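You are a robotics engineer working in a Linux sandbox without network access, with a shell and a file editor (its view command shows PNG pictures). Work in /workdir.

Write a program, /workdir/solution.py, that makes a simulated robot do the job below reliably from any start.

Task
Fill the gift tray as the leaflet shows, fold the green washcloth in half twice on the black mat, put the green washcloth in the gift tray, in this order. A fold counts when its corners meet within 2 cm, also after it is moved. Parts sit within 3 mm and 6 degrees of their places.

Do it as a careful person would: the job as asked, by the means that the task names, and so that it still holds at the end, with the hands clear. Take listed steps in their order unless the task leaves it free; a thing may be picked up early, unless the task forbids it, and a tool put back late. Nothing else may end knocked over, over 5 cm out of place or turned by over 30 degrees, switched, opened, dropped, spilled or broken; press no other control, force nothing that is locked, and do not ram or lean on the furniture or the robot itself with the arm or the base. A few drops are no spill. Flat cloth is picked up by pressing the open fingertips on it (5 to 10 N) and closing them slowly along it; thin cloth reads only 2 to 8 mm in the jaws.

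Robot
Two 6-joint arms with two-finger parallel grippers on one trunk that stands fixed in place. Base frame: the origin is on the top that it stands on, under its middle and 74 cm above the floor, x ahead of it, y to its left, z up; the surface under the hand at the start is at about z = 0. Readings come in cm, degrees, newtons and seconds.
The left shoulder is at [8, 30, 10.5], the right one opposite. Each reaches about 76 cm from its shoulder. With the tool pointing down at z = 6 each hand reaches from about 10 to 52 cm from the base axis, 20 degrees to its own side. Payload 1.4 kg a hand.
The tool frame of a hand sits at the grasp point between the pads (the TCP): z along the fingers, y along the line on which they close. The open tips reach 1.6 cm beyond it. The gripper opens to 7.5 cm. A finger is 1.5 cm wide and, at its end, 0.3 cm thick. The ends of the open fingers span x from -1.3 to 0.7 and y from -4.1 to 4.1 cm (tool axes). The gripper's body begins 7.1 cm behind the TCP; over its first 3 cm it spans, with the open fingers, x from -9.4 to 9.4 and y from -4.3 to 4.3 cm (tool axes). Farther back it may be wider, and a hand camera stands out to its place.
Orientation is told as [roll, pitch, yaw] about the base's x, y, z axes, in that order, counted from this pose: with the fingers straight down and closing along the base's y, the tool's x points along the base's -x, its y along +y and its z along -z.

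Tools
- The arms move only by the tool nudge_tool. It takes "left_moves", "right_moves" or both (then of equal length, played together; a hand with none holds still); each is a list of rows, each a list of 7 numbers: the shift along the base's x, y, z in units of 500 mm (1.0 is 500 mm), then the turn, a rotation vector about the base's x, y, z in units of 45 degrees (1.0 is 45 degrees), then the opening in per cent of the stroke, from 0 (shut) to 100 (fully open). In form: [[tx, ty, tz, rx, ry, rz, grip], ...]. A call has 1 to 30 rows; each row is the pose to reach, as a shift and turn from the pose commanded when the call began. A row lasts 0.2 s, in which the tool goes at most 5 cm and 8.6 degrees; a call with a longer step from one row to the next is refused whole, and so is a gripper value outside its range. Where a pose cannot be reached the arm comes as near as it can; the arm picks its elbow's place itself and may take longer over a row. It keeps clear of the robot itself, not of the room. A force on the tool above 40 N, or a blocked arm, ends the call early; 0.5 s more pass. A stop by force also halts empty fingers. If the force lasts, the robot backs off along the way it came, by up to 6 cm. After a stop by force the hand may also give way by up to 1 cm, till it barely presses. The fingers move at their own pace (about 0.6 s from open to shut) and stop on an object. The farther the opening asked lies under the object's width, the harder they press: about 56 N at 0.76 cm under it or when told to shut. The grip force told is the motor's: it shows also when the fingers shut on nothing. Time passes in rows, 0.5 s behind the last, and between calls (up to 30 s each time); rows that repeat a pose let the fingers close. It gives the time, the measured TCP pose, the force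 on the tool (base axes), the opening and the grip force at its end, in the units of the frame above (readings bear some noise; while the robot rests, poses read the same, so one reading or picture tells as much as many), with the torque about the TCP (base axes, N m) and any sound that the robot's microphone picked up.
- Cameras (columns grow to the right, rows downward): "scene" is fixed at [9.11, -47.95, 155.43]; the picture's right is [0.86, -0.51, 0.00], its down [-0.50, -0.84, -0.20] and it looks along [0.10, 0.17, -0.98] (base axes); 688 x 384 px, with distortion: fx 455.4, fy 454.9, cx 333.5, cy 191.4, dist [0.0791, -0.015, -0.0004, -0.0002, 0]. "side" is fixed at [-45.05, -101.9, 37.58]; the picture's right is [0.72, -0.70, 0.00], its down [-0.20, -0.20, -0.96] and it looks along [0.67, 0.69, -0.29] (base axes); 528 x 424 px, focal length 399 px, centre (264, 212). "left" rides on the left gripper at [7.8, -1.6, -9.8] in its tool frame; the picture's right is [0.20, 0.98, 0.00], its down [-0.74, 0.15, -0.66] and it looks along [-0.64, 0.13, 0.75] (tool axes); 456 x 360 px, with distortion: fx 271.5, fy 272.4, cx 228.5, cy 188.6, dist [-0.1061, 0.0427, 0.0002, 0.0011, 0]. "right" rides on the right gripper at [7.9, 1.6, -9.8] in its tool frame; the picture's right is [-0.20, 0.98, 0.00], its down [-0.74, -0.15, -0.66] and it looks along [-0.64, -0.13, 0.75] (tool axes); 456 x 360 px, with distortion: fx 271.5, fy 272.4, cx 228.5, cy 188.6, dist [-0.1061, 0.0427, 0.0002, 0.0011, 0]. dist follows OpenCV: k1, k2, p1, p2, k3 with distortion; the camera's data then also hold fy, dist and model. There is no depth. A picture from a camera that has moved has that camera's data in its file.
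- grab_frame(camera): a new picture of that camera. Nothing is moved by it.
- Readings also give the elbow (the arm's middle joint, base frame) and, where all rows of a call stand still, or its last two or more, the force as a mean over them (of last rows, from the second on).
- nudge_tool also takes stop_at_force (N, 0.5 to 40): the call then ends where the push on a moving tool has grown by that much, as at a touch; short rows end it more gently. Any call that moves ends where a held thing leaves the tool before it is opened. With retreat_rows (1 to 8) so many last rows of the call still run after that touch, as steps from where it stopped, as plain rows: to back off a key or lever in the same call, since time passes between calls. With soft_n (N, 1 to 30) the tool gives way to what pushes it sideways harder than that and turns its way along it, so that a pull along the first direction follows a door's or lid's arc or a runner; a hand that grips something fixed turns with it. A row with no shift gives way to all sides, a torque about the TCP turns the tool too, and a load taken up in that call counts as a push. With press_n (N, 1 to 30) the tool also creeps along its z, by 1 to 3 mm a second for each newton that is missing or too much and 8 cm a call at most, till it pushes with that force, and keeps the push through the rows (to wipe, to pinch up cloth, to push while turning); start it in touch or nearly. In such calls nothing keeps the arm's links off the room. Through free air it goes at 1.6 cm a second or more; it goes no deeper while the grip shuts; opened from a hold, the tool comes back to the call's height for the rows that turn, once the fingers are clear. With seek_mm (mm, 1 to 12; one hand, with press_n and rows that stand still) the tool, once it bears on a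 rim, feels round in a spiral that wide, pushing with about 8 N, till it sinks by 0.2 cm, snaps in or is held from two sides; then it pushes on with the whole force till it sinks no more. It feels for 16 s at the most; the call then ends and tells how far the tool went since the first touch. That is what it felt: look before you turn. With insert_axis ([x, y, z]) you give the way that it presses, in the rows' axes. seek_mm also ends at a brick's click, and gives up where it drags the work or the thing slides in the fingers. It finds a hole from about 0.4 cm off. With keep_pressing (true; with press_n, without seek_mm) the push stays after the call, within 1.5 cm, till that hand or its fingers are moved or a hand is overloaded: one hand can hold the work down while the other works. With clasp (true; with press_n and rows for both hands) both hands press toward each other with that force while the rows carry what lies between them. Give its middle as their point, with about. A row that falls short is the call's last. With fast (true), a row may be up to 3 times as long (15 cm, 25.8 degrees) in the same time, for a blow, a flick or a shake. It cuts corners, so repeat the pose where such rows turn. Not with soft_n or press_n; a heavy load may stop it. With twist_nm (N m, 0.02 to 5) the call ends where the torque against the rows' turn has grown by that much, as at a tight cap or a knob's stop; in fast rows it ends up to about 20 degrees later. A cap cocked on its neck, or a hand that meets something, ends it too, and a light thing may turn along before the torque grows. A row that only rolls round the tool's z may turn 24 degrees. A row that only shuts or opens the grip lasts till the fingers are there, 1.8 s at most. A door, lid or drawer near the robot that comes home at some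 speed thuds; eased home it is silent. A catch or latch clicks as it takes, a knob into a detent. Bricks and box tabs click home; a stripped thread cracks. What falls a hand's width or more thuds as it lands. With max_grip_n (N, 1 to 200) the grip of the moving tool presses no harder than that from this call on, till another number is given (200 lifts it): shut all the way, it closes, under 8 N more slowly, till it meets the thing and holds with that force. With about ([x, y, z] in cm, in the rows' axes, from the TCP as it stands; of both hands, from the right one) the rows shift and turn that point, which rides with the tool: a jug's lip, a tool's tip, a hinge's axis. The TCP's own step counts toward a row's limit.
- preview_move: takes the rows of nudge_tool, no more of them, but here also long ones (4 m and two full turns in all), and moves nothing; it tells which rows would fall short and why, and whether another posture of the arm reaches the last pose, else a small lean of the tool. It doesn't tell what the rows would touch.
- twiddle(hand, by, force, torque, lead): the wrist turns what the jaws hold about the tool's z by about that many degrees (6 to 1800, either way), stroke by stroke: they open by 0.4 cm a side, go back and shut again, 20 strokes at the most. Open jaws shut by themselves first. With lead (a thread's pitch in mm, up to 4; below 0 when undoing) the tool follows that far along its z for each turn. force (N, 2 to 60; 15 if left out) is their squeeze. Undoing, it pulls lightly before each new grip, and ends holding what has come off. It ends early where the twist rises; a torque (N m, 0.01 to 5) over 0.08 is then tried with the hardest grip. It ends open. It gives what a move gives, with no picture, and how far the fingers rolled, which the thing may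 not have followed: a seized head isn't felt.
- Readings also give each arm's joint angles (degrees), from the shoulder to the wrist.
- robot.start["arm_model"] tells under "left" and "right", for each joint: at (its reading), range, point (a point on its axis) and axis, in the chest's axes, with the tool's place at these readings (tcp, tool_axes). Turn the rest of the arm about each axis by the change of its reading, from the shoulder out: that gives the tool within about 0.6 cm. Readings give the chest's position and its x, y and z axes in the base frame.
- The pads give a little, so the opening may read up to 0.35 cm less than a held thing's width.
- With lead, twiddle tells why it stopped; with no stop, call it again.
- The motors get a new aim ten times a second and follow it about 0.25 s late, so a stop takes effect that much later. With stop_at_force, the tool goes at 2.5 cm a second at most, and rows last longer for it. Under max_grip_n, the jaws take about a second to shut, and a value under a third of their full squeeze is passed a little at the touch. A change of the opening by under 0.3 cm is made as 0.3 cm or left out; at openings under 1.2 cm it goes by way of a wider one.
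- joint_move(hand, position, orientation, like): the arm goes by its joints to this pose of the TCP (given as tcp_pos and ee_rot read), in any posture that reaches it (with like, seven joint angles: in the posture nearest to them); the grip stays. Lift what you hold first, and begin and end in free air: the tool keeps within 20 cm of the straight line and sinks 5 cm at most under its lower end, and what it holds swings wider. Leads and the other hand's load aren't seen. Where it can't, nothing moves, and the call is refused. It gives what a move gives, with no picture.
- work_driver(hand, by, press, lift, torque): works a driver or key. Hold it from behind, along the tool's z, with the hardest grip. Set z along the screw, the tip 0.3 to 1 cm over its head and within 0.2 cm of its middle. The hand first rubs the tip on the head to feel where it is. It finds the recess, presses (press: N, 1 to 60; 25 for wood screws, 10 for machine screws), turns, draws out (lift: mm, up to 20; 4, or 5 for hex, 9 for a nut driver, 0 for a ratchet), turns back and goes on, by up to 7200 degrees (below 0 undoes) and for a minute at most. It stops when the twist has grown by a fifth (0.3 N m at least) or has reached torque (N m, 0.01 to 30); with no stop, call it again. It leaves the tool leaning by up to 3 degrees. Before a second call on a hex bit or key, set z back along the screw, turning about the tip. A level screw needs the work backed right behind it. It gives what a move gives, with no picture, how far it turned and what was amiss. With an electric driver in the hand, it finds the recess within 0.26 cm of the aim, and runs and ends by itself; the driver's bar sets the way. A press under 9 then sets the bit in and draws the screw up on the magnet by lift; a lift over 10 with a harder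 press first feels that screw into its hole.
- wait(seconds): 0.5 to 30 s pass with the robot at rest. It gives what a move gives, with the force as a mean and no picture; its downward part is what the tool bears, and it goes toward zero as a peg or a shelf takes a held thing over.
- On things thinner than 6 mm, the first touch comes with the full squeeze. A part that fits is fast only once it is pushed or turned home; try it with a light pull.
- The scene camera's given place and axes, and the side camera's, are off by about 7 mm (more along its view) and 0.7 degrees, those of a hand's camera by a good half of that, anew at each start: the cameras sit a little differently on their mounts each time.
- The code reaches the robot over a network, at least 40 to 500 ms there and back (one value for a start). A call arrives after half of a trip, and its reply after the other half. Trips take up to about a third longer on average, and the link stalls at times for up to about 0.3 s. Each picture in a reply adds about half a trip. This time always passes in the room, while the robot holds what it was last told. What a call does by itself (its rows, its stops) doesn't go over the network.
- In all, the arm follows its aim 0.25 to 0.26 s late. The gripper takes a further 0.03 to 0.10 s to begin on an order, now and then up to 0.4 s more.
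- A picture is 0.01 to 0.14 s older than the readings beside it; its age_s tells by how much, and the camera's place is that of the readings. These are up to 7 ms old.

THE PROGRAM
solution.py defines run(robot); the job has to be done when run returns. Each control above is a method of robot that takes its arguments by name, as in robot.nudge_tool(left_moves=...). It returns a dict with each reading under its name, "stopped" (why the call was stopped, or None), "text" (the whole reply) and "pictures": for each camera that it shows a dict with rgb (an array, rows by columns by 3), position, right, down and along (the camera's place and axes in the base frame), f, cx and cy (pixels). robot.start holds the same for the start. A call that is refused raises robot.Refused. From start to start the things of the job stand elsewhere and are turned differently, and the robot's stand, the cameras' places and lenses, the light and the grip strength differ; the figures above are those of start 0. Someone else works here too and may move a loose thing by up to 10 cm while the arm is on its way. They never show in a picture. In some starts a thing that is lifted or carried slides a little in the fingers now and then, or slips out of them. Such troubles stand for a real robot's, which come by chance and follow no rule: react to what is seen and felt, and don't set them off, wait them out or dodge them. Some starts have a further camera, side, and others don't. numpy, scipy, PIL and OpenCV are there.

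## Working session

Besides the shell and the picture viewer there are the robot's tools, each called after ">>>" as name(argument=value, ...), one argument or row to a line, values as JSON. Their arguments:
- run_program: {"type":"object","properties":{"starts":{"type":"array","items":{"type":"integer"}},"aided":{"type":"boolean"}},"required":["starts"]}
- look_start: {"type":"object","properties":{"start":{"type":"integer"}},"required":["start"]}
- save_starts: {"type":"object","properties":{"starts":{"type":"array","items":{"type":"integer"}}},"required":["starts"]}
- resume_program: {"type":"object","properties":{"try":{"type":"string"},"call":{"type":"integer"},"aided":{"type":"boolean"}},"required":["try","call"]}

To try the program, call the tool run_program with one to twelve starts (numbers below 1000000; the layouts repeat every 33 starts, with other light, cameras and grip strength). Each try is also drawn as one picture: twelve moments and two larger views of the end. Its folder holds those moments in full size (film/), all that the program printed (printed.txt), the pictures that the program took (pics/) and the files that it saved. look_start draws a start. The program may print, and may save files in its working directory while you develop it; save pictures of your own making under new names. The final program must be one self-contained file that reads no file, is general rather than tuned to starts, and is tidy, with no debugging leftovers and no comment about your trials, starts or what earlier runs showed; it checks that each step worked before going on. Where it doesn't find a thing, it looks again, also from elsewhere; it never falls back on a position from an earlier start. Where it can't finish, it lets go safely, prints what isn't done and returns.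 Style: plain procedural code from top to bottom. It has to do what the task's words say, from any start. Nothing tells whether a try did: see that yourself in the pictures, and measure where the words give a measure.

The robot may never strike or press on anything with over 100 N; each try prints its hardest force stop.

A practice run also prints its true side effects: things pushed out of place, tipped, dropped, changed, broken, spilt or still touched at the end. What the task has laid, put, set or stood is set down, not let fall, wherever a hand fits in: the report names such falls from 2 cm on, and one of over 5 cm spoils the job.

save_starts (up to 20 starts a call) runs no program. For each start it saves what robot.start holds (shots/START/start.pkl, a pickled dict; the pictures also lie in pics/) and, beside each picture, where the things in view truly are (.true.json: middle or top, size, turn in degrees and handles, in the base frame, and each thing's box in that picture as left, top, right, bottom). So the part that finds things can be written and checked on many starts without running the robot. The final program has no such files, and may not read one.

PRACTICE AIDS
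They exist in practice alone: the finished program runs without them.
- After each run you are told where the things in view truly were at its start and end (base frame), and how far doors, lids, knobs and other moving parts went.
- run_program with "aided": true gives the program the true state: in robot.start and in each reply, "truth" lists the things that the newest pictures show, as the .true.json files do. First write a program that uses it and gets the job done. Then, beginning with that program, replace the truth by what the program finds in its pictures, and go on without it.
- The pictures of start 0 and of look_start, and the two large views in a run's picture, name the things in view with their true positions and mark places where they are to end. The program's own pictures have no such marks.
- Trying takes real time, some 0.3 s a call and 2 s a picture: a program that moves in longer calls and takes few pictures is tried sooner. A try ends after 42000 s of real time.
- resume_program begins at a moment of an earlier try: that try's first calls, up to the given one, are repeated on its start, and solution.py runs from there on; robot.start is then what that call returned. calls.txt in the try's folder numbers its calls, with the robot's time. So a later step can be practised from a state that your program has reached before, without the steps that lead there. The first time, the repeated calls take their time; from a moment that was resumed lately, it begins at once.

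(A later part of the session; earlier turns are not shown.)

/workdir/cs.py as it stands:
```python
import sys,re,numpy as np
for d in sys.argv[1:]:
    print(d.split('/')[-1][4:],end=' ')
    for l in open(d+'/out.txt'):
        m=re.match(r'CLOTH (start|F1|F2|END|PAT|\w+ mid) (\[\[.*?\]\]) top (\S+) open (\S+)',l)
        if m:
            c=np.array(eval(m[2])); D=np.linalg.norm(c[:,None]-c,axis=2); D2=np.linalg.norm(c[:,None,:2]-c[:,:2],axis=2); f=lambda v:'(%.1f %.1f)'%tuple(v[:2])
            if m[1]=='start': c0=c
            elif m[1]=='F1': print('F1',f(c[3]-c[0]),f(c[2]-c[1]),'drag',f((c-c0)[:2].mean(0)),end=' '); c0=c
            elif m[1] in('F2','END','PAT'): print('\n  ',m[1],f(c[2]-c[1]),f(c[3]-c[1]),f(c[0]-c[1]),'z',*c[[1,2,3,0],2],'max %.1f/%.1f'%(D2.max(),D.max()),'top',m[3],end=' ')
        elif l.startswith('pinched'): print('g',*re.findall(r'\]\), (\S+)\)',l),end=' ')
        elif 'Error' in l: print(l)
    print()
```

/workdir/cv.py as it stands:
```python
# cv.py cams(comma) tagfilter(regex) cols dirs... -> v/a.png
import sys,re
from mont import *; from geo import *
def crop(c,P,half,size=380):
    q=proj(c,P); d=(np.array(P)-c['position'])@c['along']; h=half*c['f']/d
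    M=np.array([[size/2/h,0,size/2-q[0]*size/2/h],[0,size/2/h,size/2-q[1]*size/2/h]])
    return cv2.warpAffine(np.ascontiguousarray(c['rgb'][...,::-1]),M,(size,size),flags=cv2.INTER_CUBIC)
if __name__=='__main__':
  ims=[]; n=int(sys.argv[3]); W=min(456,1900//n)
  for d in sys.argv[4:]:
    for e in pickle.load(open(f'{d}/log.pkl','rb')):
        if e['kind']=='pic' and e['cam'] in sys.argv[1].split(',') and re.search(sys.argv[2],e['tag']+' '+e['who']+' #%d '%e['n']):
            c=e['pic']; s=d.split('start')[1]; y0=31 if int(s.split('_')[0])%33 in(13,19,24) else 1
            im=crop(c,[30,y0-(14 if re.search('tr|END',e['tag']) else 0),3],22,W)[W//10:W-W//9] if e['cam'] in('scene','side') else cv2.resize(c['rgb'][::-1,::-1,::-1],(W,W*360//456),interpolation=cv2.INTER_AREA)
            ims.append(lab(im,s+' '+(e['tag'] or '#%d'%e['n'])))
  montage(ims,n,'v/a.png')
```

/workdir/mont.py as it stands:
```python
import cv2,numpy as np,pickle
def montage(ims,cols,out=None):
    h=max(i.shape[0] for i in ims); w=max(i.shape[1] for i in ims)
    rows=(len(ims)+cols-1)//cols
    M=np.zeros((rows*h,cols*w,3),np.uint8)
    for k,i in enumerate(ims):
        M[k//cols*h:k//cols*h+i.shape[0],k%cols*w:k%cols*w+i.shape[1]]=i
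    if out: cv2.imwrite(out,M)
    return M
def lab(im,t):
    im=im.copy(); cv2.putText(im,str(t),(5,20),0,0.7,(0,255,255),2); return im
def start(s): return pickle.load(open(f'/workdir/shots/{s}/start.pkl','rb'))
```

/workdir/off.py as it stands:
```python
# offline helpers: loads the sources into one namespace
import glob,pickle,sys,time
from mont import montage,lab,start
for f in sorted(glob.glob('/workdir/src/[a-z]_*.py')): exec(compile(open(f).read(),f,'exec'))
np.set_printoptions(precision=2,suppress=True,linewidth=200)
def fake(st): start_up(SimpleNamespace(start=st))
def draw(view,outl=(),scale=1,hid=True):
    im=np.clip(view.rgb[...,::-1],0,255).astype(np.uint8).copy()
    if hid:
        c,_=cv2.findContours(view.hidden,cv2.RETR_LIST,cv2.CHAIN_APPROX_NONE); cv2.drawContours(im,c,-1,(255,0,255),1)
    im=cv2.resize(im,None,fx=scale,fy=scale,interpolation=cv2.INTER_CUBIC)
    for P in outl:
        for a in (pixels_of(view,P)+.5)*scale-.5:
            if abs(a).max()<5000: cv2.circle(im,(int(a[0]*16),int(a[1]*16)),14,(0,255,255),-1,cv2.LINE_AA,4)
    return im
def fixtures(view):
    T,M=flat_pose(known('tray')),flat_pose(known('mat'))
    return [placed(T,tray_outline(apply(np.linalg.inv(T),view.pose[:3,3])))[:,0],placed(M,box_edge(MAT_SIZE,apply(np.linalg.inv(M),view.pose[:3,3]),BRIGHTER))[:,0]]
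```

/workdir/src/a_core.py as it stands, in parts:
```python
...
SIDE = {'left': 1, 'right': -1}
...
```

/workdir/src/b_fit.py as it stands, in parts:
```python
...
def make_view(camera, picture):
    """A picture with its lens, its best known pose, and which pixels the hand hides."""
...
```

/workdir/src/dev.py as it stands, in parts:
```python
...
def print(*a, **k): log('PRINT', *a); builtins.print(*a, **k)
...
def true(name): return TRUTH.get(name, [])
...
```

```bash
cd /workdir; python3 cs.py $(ls -dv runs/010_start*) | grep -v "^   PAT" ; python3 cs.py $(ls -dv runs/010_start*) | grep PAT | cut -c40-70 | tr '\n' '|'; for s in 0 1 2 4 5 6 7 8 9 10 11 12; do python3 - $s <<'E'
import re,sys,numpy as np
for l in open(f'/workdir/runs/010_start{sys.argv[1]}/out.txt'):
    m=re.match(r'CLOTH (tr pinch|tr mid) (\[\[.*?\]\]) top',l)
    if m: c=np.array(eval(m[2])); print(sys.argv[1],m[1],c[[1,2,3,0],2],end=' ')
print()
E
done; python3 cv.py right 'tr pinch|tr mid|tr land|END' 8 runs/010_start{1,2,5,6,7,9,11,12}
```

```text
start0 g 0.64 0.55 F1 (0.2 -0.7) (0.2 -0.4) drag (0.2 0.0) g 0.79 
   F2 (-0.1 -0.3) (0.0 -0.4) (0.4 0.4) z 0.6 1.2 1.8 3.2 max 0.9/2.7 top 4.0 g 1.09 
   END (-0.3 0.1) (-0.4 1.0) (-0.9 3.4) z 3.5 5.3 6.6 6.9 max 3.5/4.9 top 6.9 
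start1 g 0.69 0.37 F1 (0.2 -0.6) (0.5 -0.3) drag (0.4 0.0) g 0.83 
   F2 (0.3 0.0) (0.2 -0.4) (0.5 0.5) z 0.6 1.2 1.7 3.3 max 0.9/2.8 top 3.9 g 0.87 
   END (-0.6 -0.8) (-0.6 -1.5) (-1.1 -0.5) z 0.9 1.3 1.8 3.3 max 1.6/2.7 top 4.2 
start2 g 0.67 0.36 F1 (0.1 -0.6) (0.0 -0.4) drag (0.2 0.0) g 0.84 
   F2 (-0.3 -0.2) (0.0 -0.5) (0.1 0.4) z 0.6 1.2 1.7 3.0 max 0.9/2.4 top 4.2 g 1.04 
   END (-0.3 -0.3) (-0.1 -0.3) (-0.4 1.3) z 0.9 1.4 2.0 3.3 max 1.6/2.8 top 3.9 
start4 g 0.34 0.56 F1 (0.1 -0.4) (-0.3 -0.2) drag (0.2 0.0) g 0.76 
   F2 (-0.5 0.0) (-0.3 -0.6) (0.0 0.6) z 0.6 1.2 1.7 3.3 max 1.2/2.8 top 4.2 g 1.06 
   END (-0.6 -0.1) (-0.6 -0.4) (-0.5 2.4) z 2.5 3.6 4.9 7.1 max 2.8/5.2 top 7.1 
start5 g 0.59 0.58 F1 (0.3 -0.8) (0.4 -0.3) drag (0.2 0.0) g 0.7 
   F2 (0.2 -0.3) (0.1 -0.4) (0.4 0.3) z 0.6 1.1 1.7 3.0 max 0.8/2.5 top 4.1 g 1.04 
   END (0.4 -0.9) (0.1 -1.1) (-0.1 0.2) z 0.9 1.4 1.9 3.1 max 1.3/2.2 top 4.3 
start6 g 0.35 0.23 F1 (-0.1 -1.1) (2.9 -0.6) drag (0.2 0.0) g 0.86 
   F2 (2.6 -0.4) (1.1 -0.3) (1.5 0.0) z 0.6 1.2 1.3 3.4 max 2.6/3.2 top 4.3 g 1.1 
   END (2.2 -0.8) (0.3 1.0) (0.0 1.7) z 0.9 1.4 1.5 3.0 max 3.3/3.7 top 4.9 
start7 g 0.35 0.35 F1 (0.2 -0.5) (0.1 -0.2) drag (0.2 -0.0) g 0.8 
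   F2 (-0.1 0.0) (-0.3 -0.1) (0.0 0.9) z 0.6 1.2 1.7 3.2 max 1.0/2.8 top 4.0 g 1.12 
   END (-0.5 -0.2) (-0.2 -0.4) (-0.7 0.6) z 0.9 1.5 2.1 3.4 max 1.1/2.7 top 5.0 
start8 g 0.53 0.53 F1 (0.3 -0.6) (-0.1 -0.2) drag (0.2 0.0) g 0.78 
   F2 (-0.2 0.0) (-0.2 -0.5) (-0.1 0.5) z 0.6 1.2 1.7 3.1 max 1.0/2.6 top 3.9 g 0.71 
   END (0.0 -0.5) (0.0 -1.3) (0.0 -0.6) z 0.9 1.4 1.9 3.6 max 1.3/2.8 top 4.0 
start9 g 0.35 0.57 F1 (0.3 -0.5) (-0.3 0.0) drag (0.3 -0.0) g 0.88 
   F2 (-0.4 0.1) (0.0 -0.6) (0.2 0.7) z 0.6 1.2 1.6 2.9 max 1.3/2.4 top 4.1 g 0.85 
   END (-0.7 -0.8) (-0.2 -1.2) (-0.8 0.5) z 0.9 1.3 1.9 3.6 max 1.8/2.9 top 4.4 
start10 g 0.31 0.25 F1 (0.4 -1.2) (1.4 -0.6) drag (0.2 0.0) g 0.81 
   F2 (1.2 -0.3) (0.7 -0.7) (0.9 0.0) z 0.6 1.2 1.6 3.4 max 1.2/2.9 top 4.4 g 0.9 
   END (0.8 -0.8) (0.4 -0.8) (0.0 -0.1) z 1.2 1.3 1.7 3.4 max 1.1/2.4 top 4.2 
start11 g 0.56 0.52 F1 (0.3 -0.9) (0.9 -0.3) drag (0.4 -0.0) g 0.84 
   F2 (0.5 -0.2) (0.3 -0.7) (0.7 -0.2) z 0.6 1.1 1.6 2.8 max 0.8/2.3 top 4.0 g 0.78 
   END (-2.7 -19.9) (-2.6 -20.1) (-2.4 -19.1) z 0.9 1.3 2.1 3.2 max 20.3/20.3 top 4.4 
start12 g 0.59 0.36 F1 (-0.5 -0.7) (0.2 -0.3) drag (0.2 -0.0) g 0.79 
   F2 (-0.1 -0.3) (-0.2 -0.8) (0.5 -0.2) z 0.6 1.2 1.7 3.1 max 0.9/2.6 top 4.0 g 3.09 
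   END (4.1 -13.6) (3.9 -14.4) (4.0 -13.7) z 3.7 0.9 1.4 2.5 max 14.9/15.1 top 5.9 
 z 4.0 5.6 6.6 6.7 max 3.3/4.3 |.6) z 0.9 1.3 1.8 3.2 max 1.6/2|3) z 0.9 1.4 2.0 3.3 max 1.6/2.| z 4.4 4.9 5.6 4.7 max 2.1/2.1 | z 0.9 1.4 1.9 3.1 max 1.2/2.2 | 0.9 1.5 1.6 3.2 max 3.2/3.6 to|6) z 0.9 1.5 2.0 3.2 max 1.1/2.|.6) z 0.9 1.4 1.9 3.6 max 1.3/2|5) z 0.9 1.3 1.9 3.4 max 1.8/2.|) z 1.2 1.3 1.8 3.3 max 1.1/2.3|-19.1) z 0.9 1.2 1.9 3.0 max 20|.7) z 3.7 0.9 1.4 2.6 max 14.9/|0 tr pinch [1.1 2.2 4.5 5.3] 0 tr mid [4.1 5.2 7.5 7.7] 
1 tr pinch [0.8 2.6 4.6 5.5] 1 tr mid [5.2 7.4 9.2 9.6] 
2 tr pinch [1.1 2.8 4.5 4.9] 2 tr mid [ 8.2  9.5 11.4 11.4] 
4 tr pinch [0.6 2.7 3.5 5.3] 4 tr mid [3.1 6.3 7.4 8.2] 
5 tr pinch [0.6 1.3 3.1 4.8] 5 tr mid [4.3 7.  8.8 9.7] 
6 tr pinch [0.6 3.3 3.4 6.4] 6 tr mid [11.9 15.5 14.2 13.5] 
7 tr pinch [1.  1.9 4.5 4.4] 7 tr mid [5.5 6.5 9.3 8.6] 
8 tr pinch [0.7 1.6 2.6 4.7] 8 tr mid [5.9 7.  8.2 8.8] 
9 tr pinch [1.1 2.4 4.1 5. ] 9 tr mid [14.9 16.5 18.2 18.4] 
10 tr pinch [1.1 1.4 1.9 3.8] 10 tr mid [6.  6.5 7.1 8.9] 
11 tr pinch [0.7 1.8 3.7 4. ] 11 tr mid [ 1.8 20.7 22.9 22.8] 
12 tr pinch [0.6 0.9 1.3 4.7] 12 tr mid [ 0.6  5.4  6.  10.6] 
```

View /workdir/v/a.png

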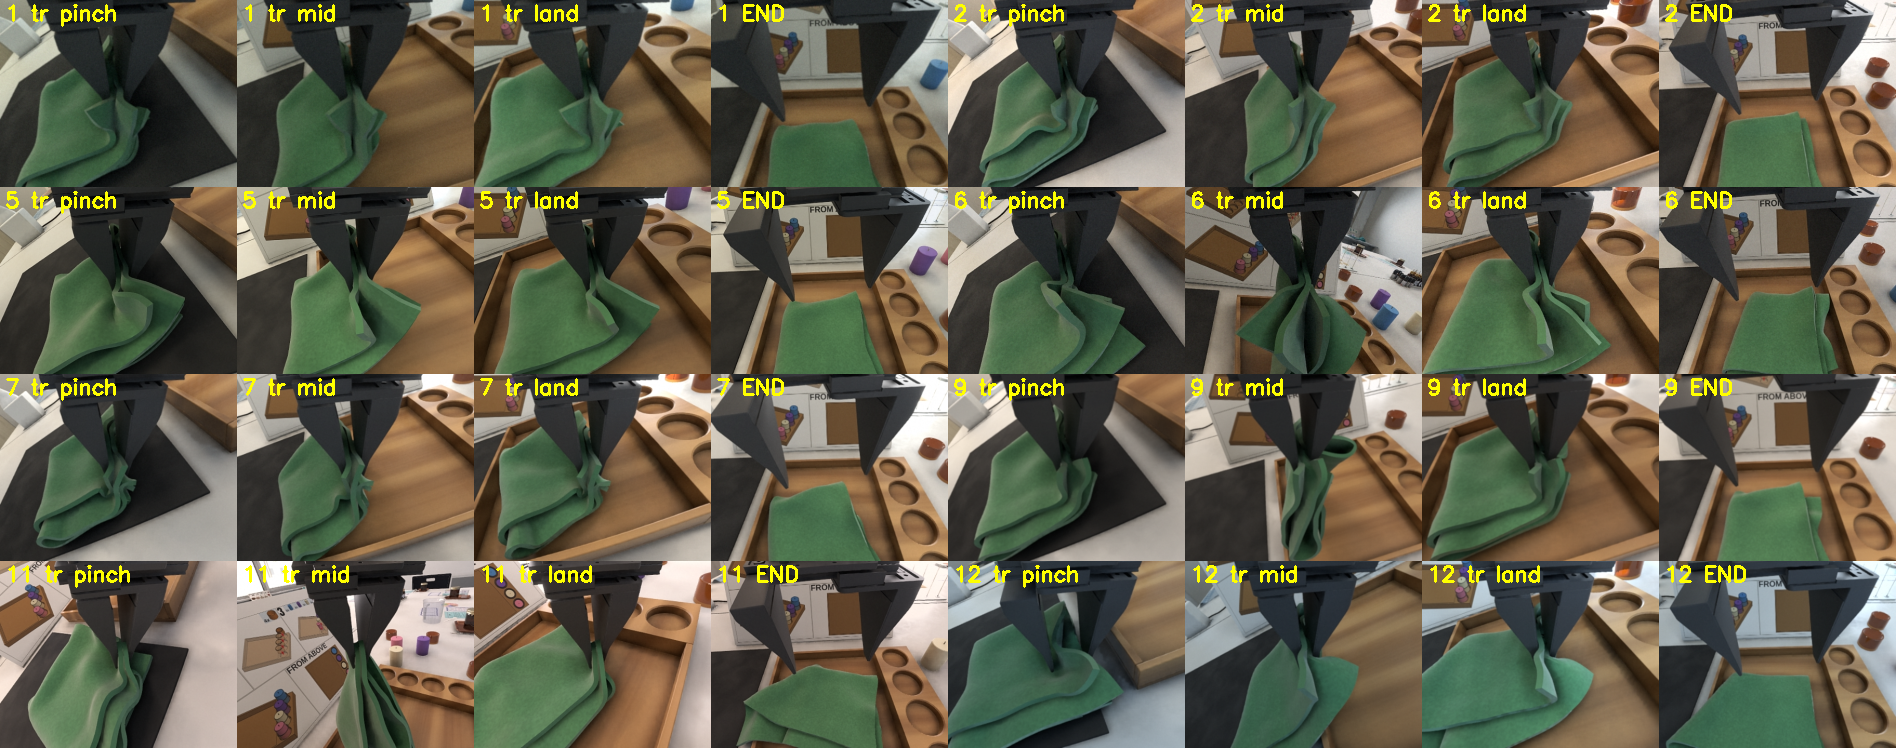

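```bash
cd /workdir
grep -E "^#|touch|pinched" runs/010_start12/out.txt | grep -v " pic " | sed -n '21,24p' | cut -c1-420 | sed 's/, /,/g'; python3 cv.py right,side 'tr mid' 4 runs/010_start{0,4,1,2}; cp v/a.png v/b.png; python3 cv.py right 'f1 mid' 4 runs/010_start{6,10,7,0}; python3 -c "
import cv2,numpy as np
a,b=cv2.imread('v/b.png'),cv2.imread('v/a.png'); cv2.imwrite('v/a.png',np.vstack([a,b]))"; for s in 6 10 7 0; do grep -E "^(touch|pinched f1)" runs/010_start$s/out.txt | head -2 | sed -E 's/array|[(),]//g; s/ +/ /g' | tr '\n' ' '; echo; done
```

```text
#33 t=54.0 13r 40s  | l [21.34,-4.43,7.54] [0.5,-4.5,2.9] F[-2.6,6.9,-1.6] g0.73  
#35 t=55.5 4r 16s  | l [21.59,-10.19,3.84] [-0.4,-3.8,2.8] F[-4.0,11.0,-1.4] g0.73  
#36 t=57.5 7r 23s  | l [21.72,-10.67,10.5] [-1.4,-3.9,2.8] F[-1.8,3.5,-0.8] g3.03  
#37 t=62.1 20r 11s  | l [29.77,35.78,12.91] [-0.3,-5.3,3.4] F[2.8,-1.2,1.2] g3.03  
touch [-0.95 -0.12 1.03] [-0.98 0.21 1.66] pinched f1 [-2.6 -0.27 1.02] 0.35 [-2.56 0.69 1.83] 0.23 
touch [-1.04 -0.09 0.88] [-0.87 0.23 1.14] pinched f1 [-2.56 -0.26 0.8 ] 0.31 [-1.99 0.42 1.05] 0.25 
touch [-1.02 -0.11 1.06] [-1.08 0.13 1.01] pinched f1 [-2.68 -0.22 0.99] 0.35 [-2.65 0.26 0.97] 0.35 
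touch [-0.95 -0.06 0.93] [-0.96 0.11 0.89] pinched f1 [-2.63 -0.17 0.84] 0.64 [-2.62 0.27 0.81] 0.55 
```

View /workdir/v/a.png

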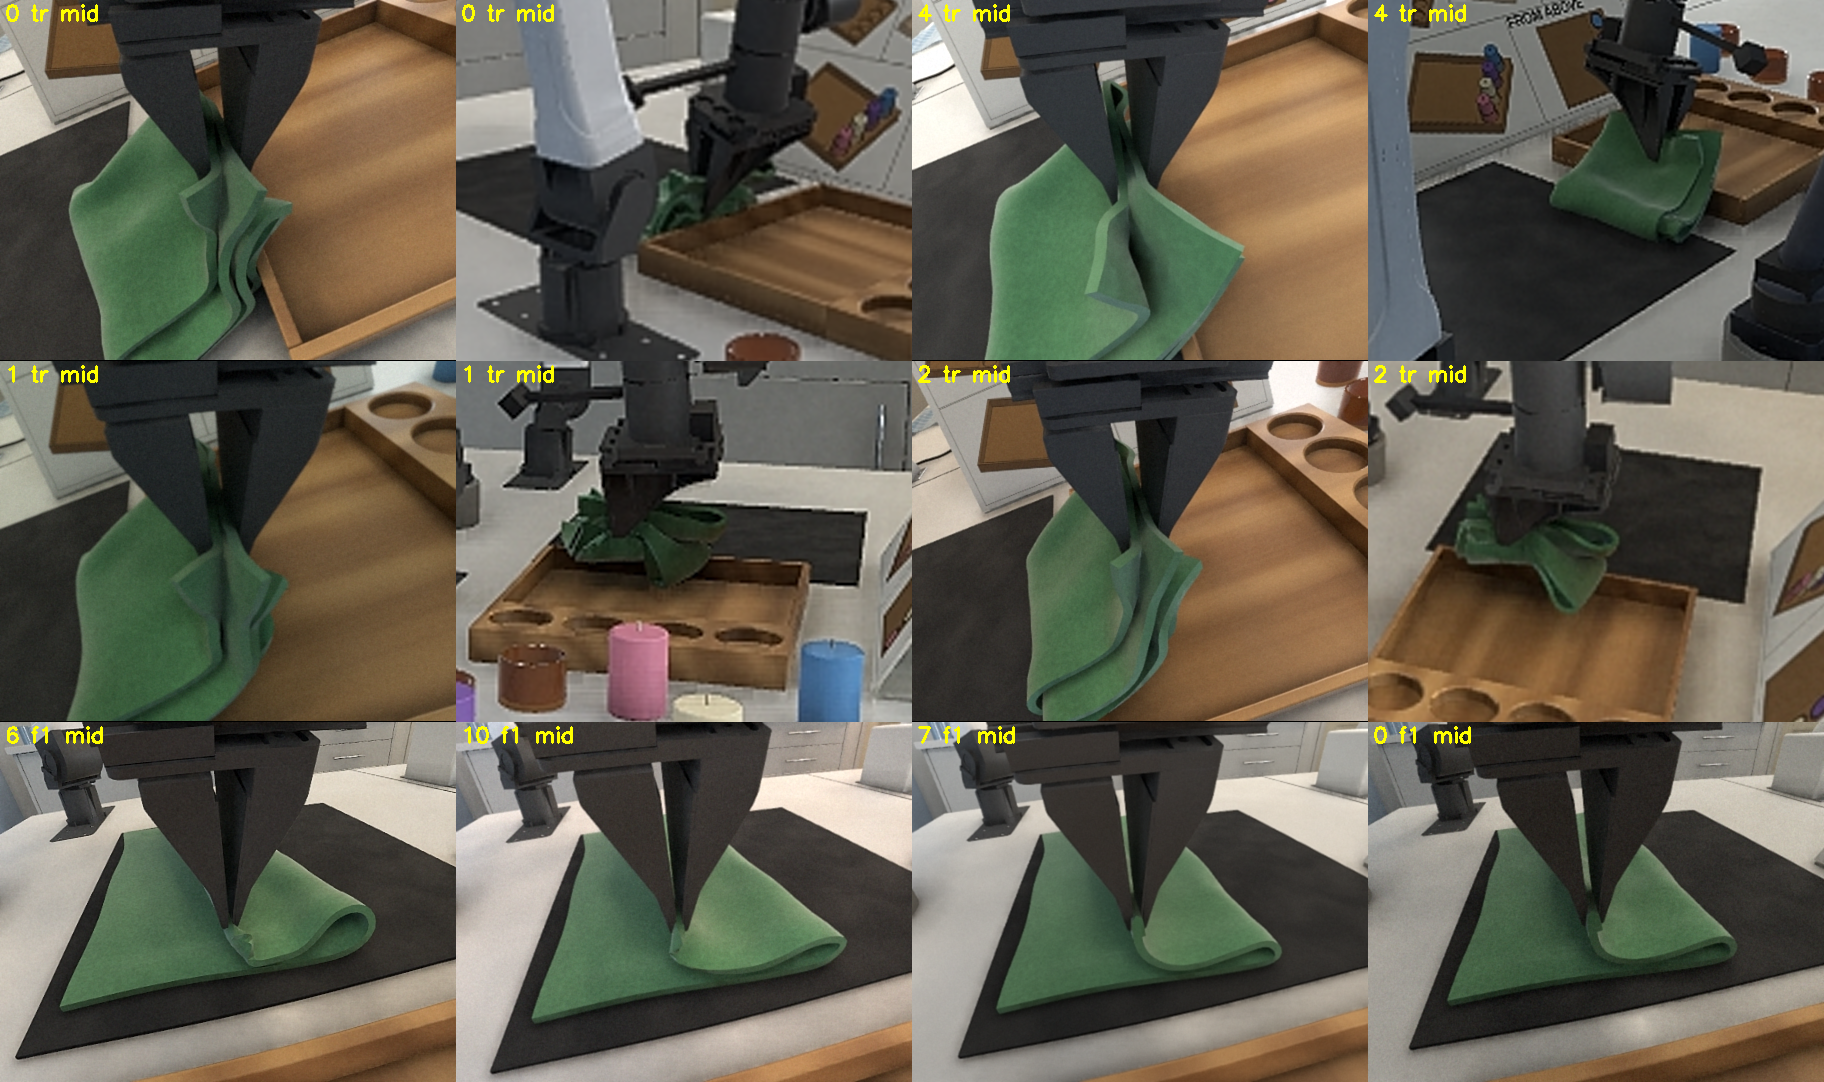

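```bash
cd /workdir
cat mont.py geo.py; python3 - <<'E'
import json
d=json.load(open('/workdir/shots/0/pics/000_right.true.json')); print(type(d), list(d)[:5]); 
L=d['things'] if 'things' in d else d
print(json.dumps(L)[:900])
E
python3 cv.py right '' 6 runs/006_start1 && python3 -c "
import cv2; print(cv2.imread('/workdir/v/a.png').shape)"
```

```text
import cv2,numpy as np,pickle
def montage(ims,cols,out=None):
    h=max(i.shape[0] for i in ims); w=max(i.shape[1] for i in ims)
    rows=(len(ims)+cols-1)//cols
    M=np.zeros((rows*h,cols*w,3),np.uint8)
    for k,i in enumerate(ims):
        M[k//cols*h:k//cols*h+i.shape[0],k%cols*w:k%cols*w+i.shape[1]]=i
    if out: cv2.imwrite(out,M)
    return M
def lab(im,t):
    im=im.copy(); cv2.putText(im,str(t),(5,20),0,0.7,(0,255,255),2); return im
def start(s): return pickle.load(open(f'/workdir/shots/{s}/start.pkl','rb'))
import numpy as np,cv2
def proj(c,P):
    P=np.asarray(P,float); d=P-c['position']
    x=d@c['right']; y=d@c['down']; z=d@c['along']
    x=x/z;y=y/z
    k=c.get('dist')
    if k is not None:
        r2=x*x+y*y; g=1+k[0]*r2+k[1]*r2**2+k[4]*r2**3
        x,y=x*g+2*k[2]*x*y+k[3]*(r2+2*x*x), y*g+k[2]*(r2+2*y*y)+2*k[3]*x*y
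    return np.stack([c['f']*x+c['cx'],c.get('fy',c['f'])*y+c['cy']],-1)
def rect(c,o,u,v,w,h,s):
    a,b=np.meshgrid(np.arange(int(w*s))/s,np.arange(int(h*s))/s)
    P=np.array(o)+a[...,None]*np.array(u)+b[...,None]*np.array(v)
    m=proj(c,P).astype(np.float32)
    return cv2.remap(np.ascontiguousarray(c['rgb'][...,::-1]),m[...,0],m[...,1],cv2.INTER_CUBIC)
<class 'dict'> ['time_s', 'things']
[{"name": "votive glass", "centre": [7.7, -47.7, 1.8], "size": [5.0, 5.0, 3.6], "yaw": 134.0, "tilt": 0, "foot_top_z": [0.0, 3.6]}, {"name": "pink votive candle", "centre": [33.8, -69.8, 3.4], "size": [4.2, 4.2, 6.7], "yaw": -14.0, "tilt": 0, "foot_top_z": [0.0, 6.7], "box": [172, 218, 195, 285]}, {"name": "votive glass", "centre": [26.7, -51.7, 1.8], "size": [5.0, 5.0, 3.6], "yaw": -12.0, "tilt": 0, "foot_top_z": [0.0, 3.6], "box": [319, 133, 385, 197]}, {"name": "cream votive candle", "centre": [0.6, -60.6, 3.4], "size": [4.2, 4.2, 6.7], "yaw": -79.0, "tilt": 0, "foot_top_z": [0.0, 6.7]}, {"name": "votive glass", "centre": [47.1, -71.1, 1.8], "size": [5.0, 5.0, 3.6], "yaw": 94.0, "tilt": 0, "foot_top_z": [0.0, 3.6], "box": [176, 280, 209, 317]}, {"name": "purple votive candle", "centre": [42.2, -52.3, 3.4], "size": [4.2, 4.2, 6.7], "yaw": -54.0, "tilt": 0, "foot_top_z": [0.0, 6.7], "bo
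(996, 1896, 3)
```

View /workdir/v/a.png

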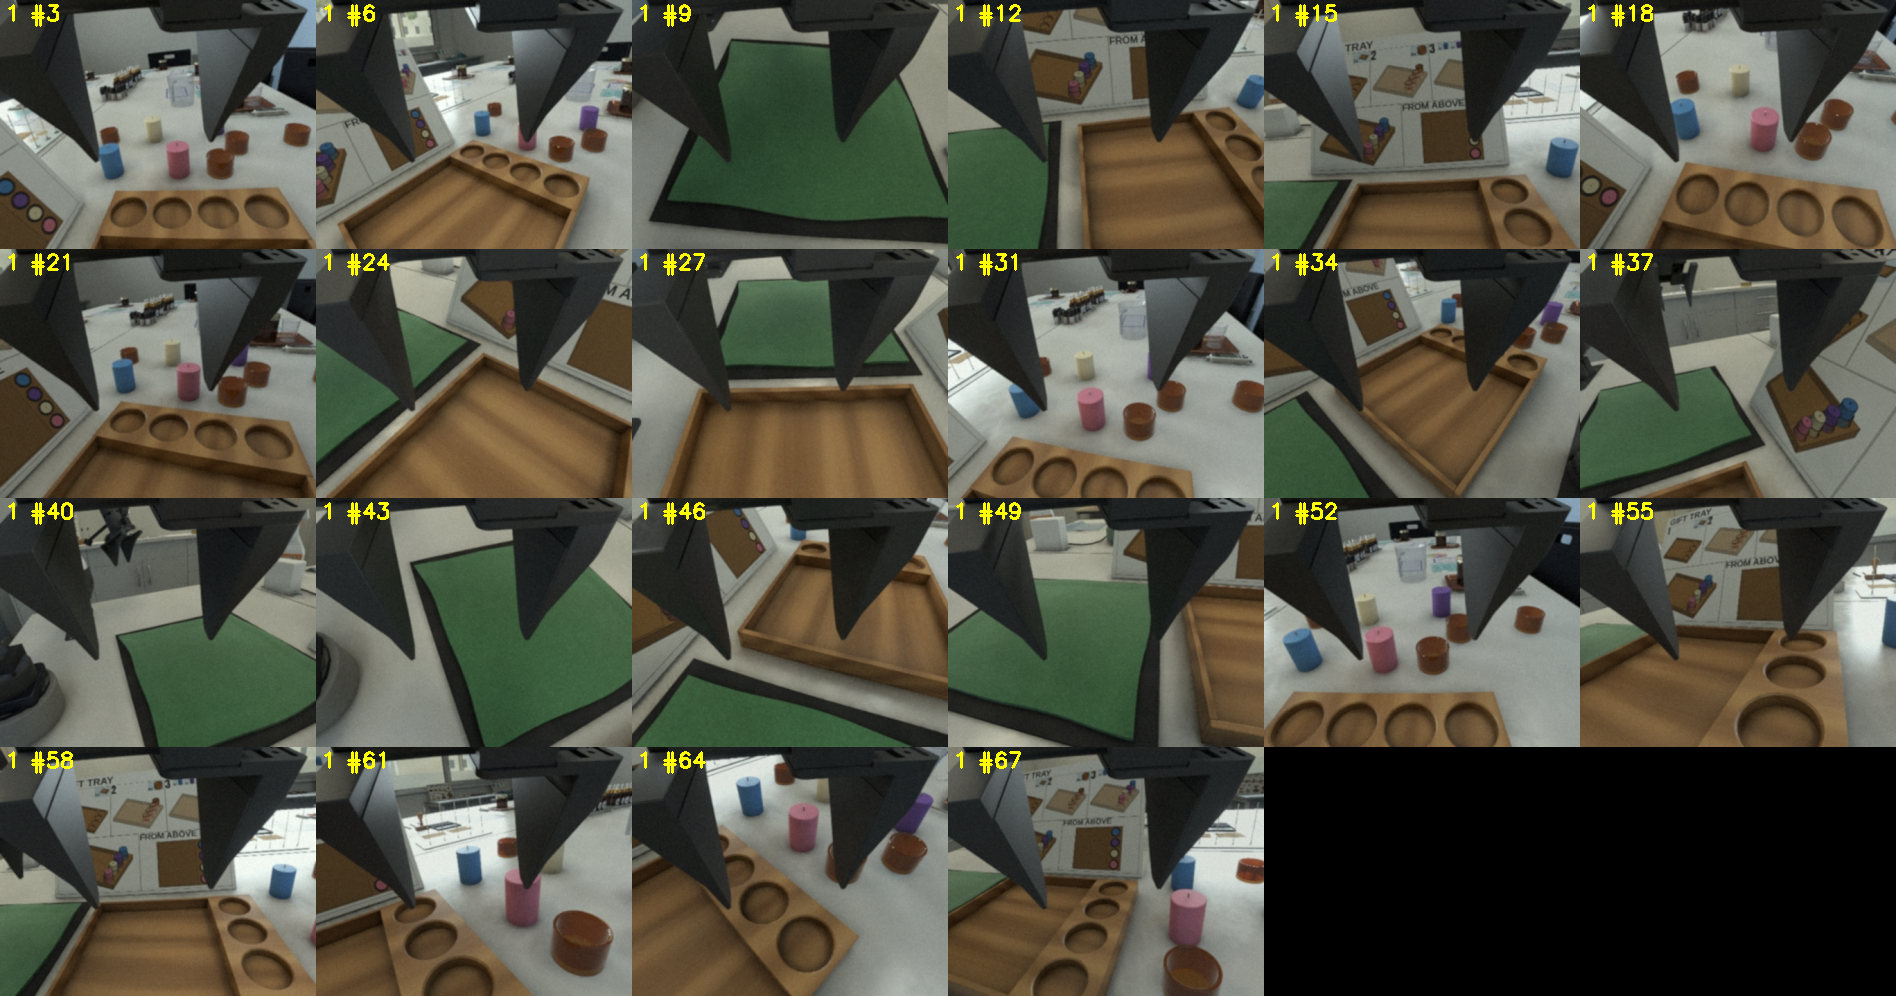

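```bash
cd /workdir && cat > t9.py <<'E'
from off import *
import json
rows={}; tiles={}
for s in range(40):
    st=start(s); fake(st)
    for cam,p in st['pictures'].items():
        v=make_view(cam,p); hsv=cv2.cvtColor(np.clip(v.rgb,0,400)/255,cv2.COLOR_RGB2HSV)
        for t in json.load(open(f'shots/{s}/pics/000_{cam}.true.json'))['things']:
            n=t['name']
            if 'box' not in t or not ('votive' in n or n in('green washcloth','gift tray')): continue
            l,tp,r,b=t['box']; cx,cy=(l+r)//2,(tp+b)//2; w=max((r-l)//5,1); h=max((b-tp)//5,1)
            if v.hidden[cy-h:cy+h+1,cx-w:cx+w+1].any() or min(cx-w,cy-h)<0: continue
            q=hsv[cy-h:cy+h+1,cx-w:cx+w+1].reshape(-1,3).copy()
            if not len(q): continue
            if 'pink' not in n: q[:,0]=np.where(q[:,0]>330,q[:,0]-360,q[:,0])
            else: q[:,0]=np.where(q[:,0]<90,q[:,0]+360,q[:,0])
            m=np.median(q,0)
            if m[1]>.1: rows.setdefault((n[:8],'hand' if cam in SIDE else 'fix'),[]).append(m)
for k,a in sorted(rows.items()):
    a=np.array(a); print(k,len(a),*[np.percentile(a[:,i],[2,10,50,90,98]) for i in range(3)])
R=[]
for s in range(33):
    T={}
    for cam in start(s)['pictures']:
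        for t in json.load(open(f'shots/{s}/pics/000_{cam}.true.json'))['things']:
            if 'votive' in t['name']: T[tuple(t['centre'])]=t['name']
    R+= [(round(np.hypot(c[0]-6,c[1]+30),1),n[:3],s) for c,n in T.items()]
print(len(R),sorted(R)[::-1][:42]); print(sorted(R)[:12])
E
python3 t9.py | sed 's/np.float64//g; s/[()]//g'
```

```text
'blue vot', 'fix' 78 [209.87 210.01 212.06 213.92 215.73] [0.4  0.48 0.53 0.59 0.6 ] [0.29 0.41 0.6  0.77 0.89]
'blue vot', 'hand' 12 [211.12 211.27 212.31 213.77 213.86] [0.51 0.51 0.56 0.56 0.57] [0.47 0.5  0.62 0.68 0.76]
'cream vo', 'fix' 67 [33.58 41.22 46.75 51.3  56.64] [0.1  0.12 0.15 0.2  0.25] [0.42 0.46 0.7  0.87 0.95]
'cream vo', 'hand' 15 [44.14 44.63 47.49 49.83 53.68] [0.1  0.12 0.15 0.16 0.16] [0.49 0.54 0.67 0.82 0.82]
'gift tra', 'fix' 44 [ 27.84  28.26  28.72  29.68 213.37] [0.16 0.45 0.5  0.52 0.55] [0.25 0.4  0.5  0.56 0.61]
'gift tra', 'hand' 20 [28.83 29.02 30.01 30.59 30.66] [0.46 0.47 0.48 0.49 0.5 ] [0.39 0.41 0.47 0.52 0.57]
'green wa', 'fix' 80 [106.82 117.86 127.63 137.46 213.65] [0.14 0.16 0.26 0.36 0.37] [0.22 0.36 0.43 0.52 0.57]
'green wa', 'hand' 43 [128.66 131.03 134.64 136.74 138.07] [0.32 0.33 0.35 0.36 0.37] [0.32 0.37 0.41 0.5  0.56]
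'pink vot', 'fix' 77 [328.93 333.85 340.17 345.19 349.66] [0.28 0.33 0.36 0.4  0.41] [0.43 0.49 0.64 0.84 0.93]
'pink vot', 'hand' 19 [331.8  333.16 339.2  341.27 343.64] [0.35 0.35 0.36 0.39 0.4 ] [0.44 0.47 0.61 0.75 0.76]
'purple v', 'fix' 74 [255.7  259.47 265.74 269.01 273.21] [0.39 0.4  0.43 0.47 0.48] [0.31 0.35 0.53 0.69 0.74]
'purple v', 'hand' 14 [258.78 259.87 260.97 263.8  266.4 ] [0.43 0.44 0.45 0.46 0.47] [0.41 0.43 0.48 0.62 0.63]
'votive g', 'fix' 304 [13.09 15.98 21.25 28.69 42.1 ] [0.21 0.39 0.56 0.65 0.72] [0.27 0.3  0.4  0.56 0.74]
'votive g', 'hand' 66 [13.97 15.69 19.46 28.94 30.9 ] [0.28 0.36 0.57 0.69 0.76] [0.29 0.32 0.4  0.57 0.67]
264 [63.3, 'pur', 10, 62.4, 'vot', 16, 60.5, 'vot', 6, 60.2, 'vot', 25, 59.6, 'vot', 16, 58.8, 'vot', 8, 58.8, 'vot', 3, 58.3, 'pur', 29, 58.1, 'vot', 0, 57.8, 'vot', 1, 57.2, 'vot', 18, 56.8, 'blu', 21, 56.5, 'vot', 32, 56.0, 'vot', 11, 55.6, 'cre', 14, 55.5, 'vot', 4, 55.5, 'vot', 0, 55.3, 'vot', 29, 55.2, 'pur', 12, 55.2, 'pin', 25, 54.9, 'vot', 31, 54.4, 'vot', 12, 54.4, 'blu', 20, 53.6, 'vot', 23, 53.6, 'blu', 26, 53.2, 'pin', 17, 52.9, 'vot', 24, 52.8, 'pur', 28, 52.5, 'pur', 7, 52.2, 'pur', 31, 51.9, 'vot', 17, 51.9, 'pur', 2, 51.9, 'pin', 5, 51.8, 'pur', 9, 51.4, 'vot', 30, 51.4, 'pur', 21, 51.3, 'vot', 20, 50.5, 'vot', 3, 50.2, 'vot', 22, 50.1, 'vot', 2, 50.0, 'pur', 15, 49.7, 'vot', 28]
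[12.0, 'pur', 19, 12.2, 'cre', 20, 13.1, 'blu', 15, 13.2, 'blu', 16, 13.2, 'cre', 9, 13.9, 'cre', 3, 14.4, 'cre', 8, 14.7, 'cre', 31, 15.2, 'pin', 13, 16.2, 'pin', 19, 16.3, 'cre', 32, 16.7, 'pur', 4]
```

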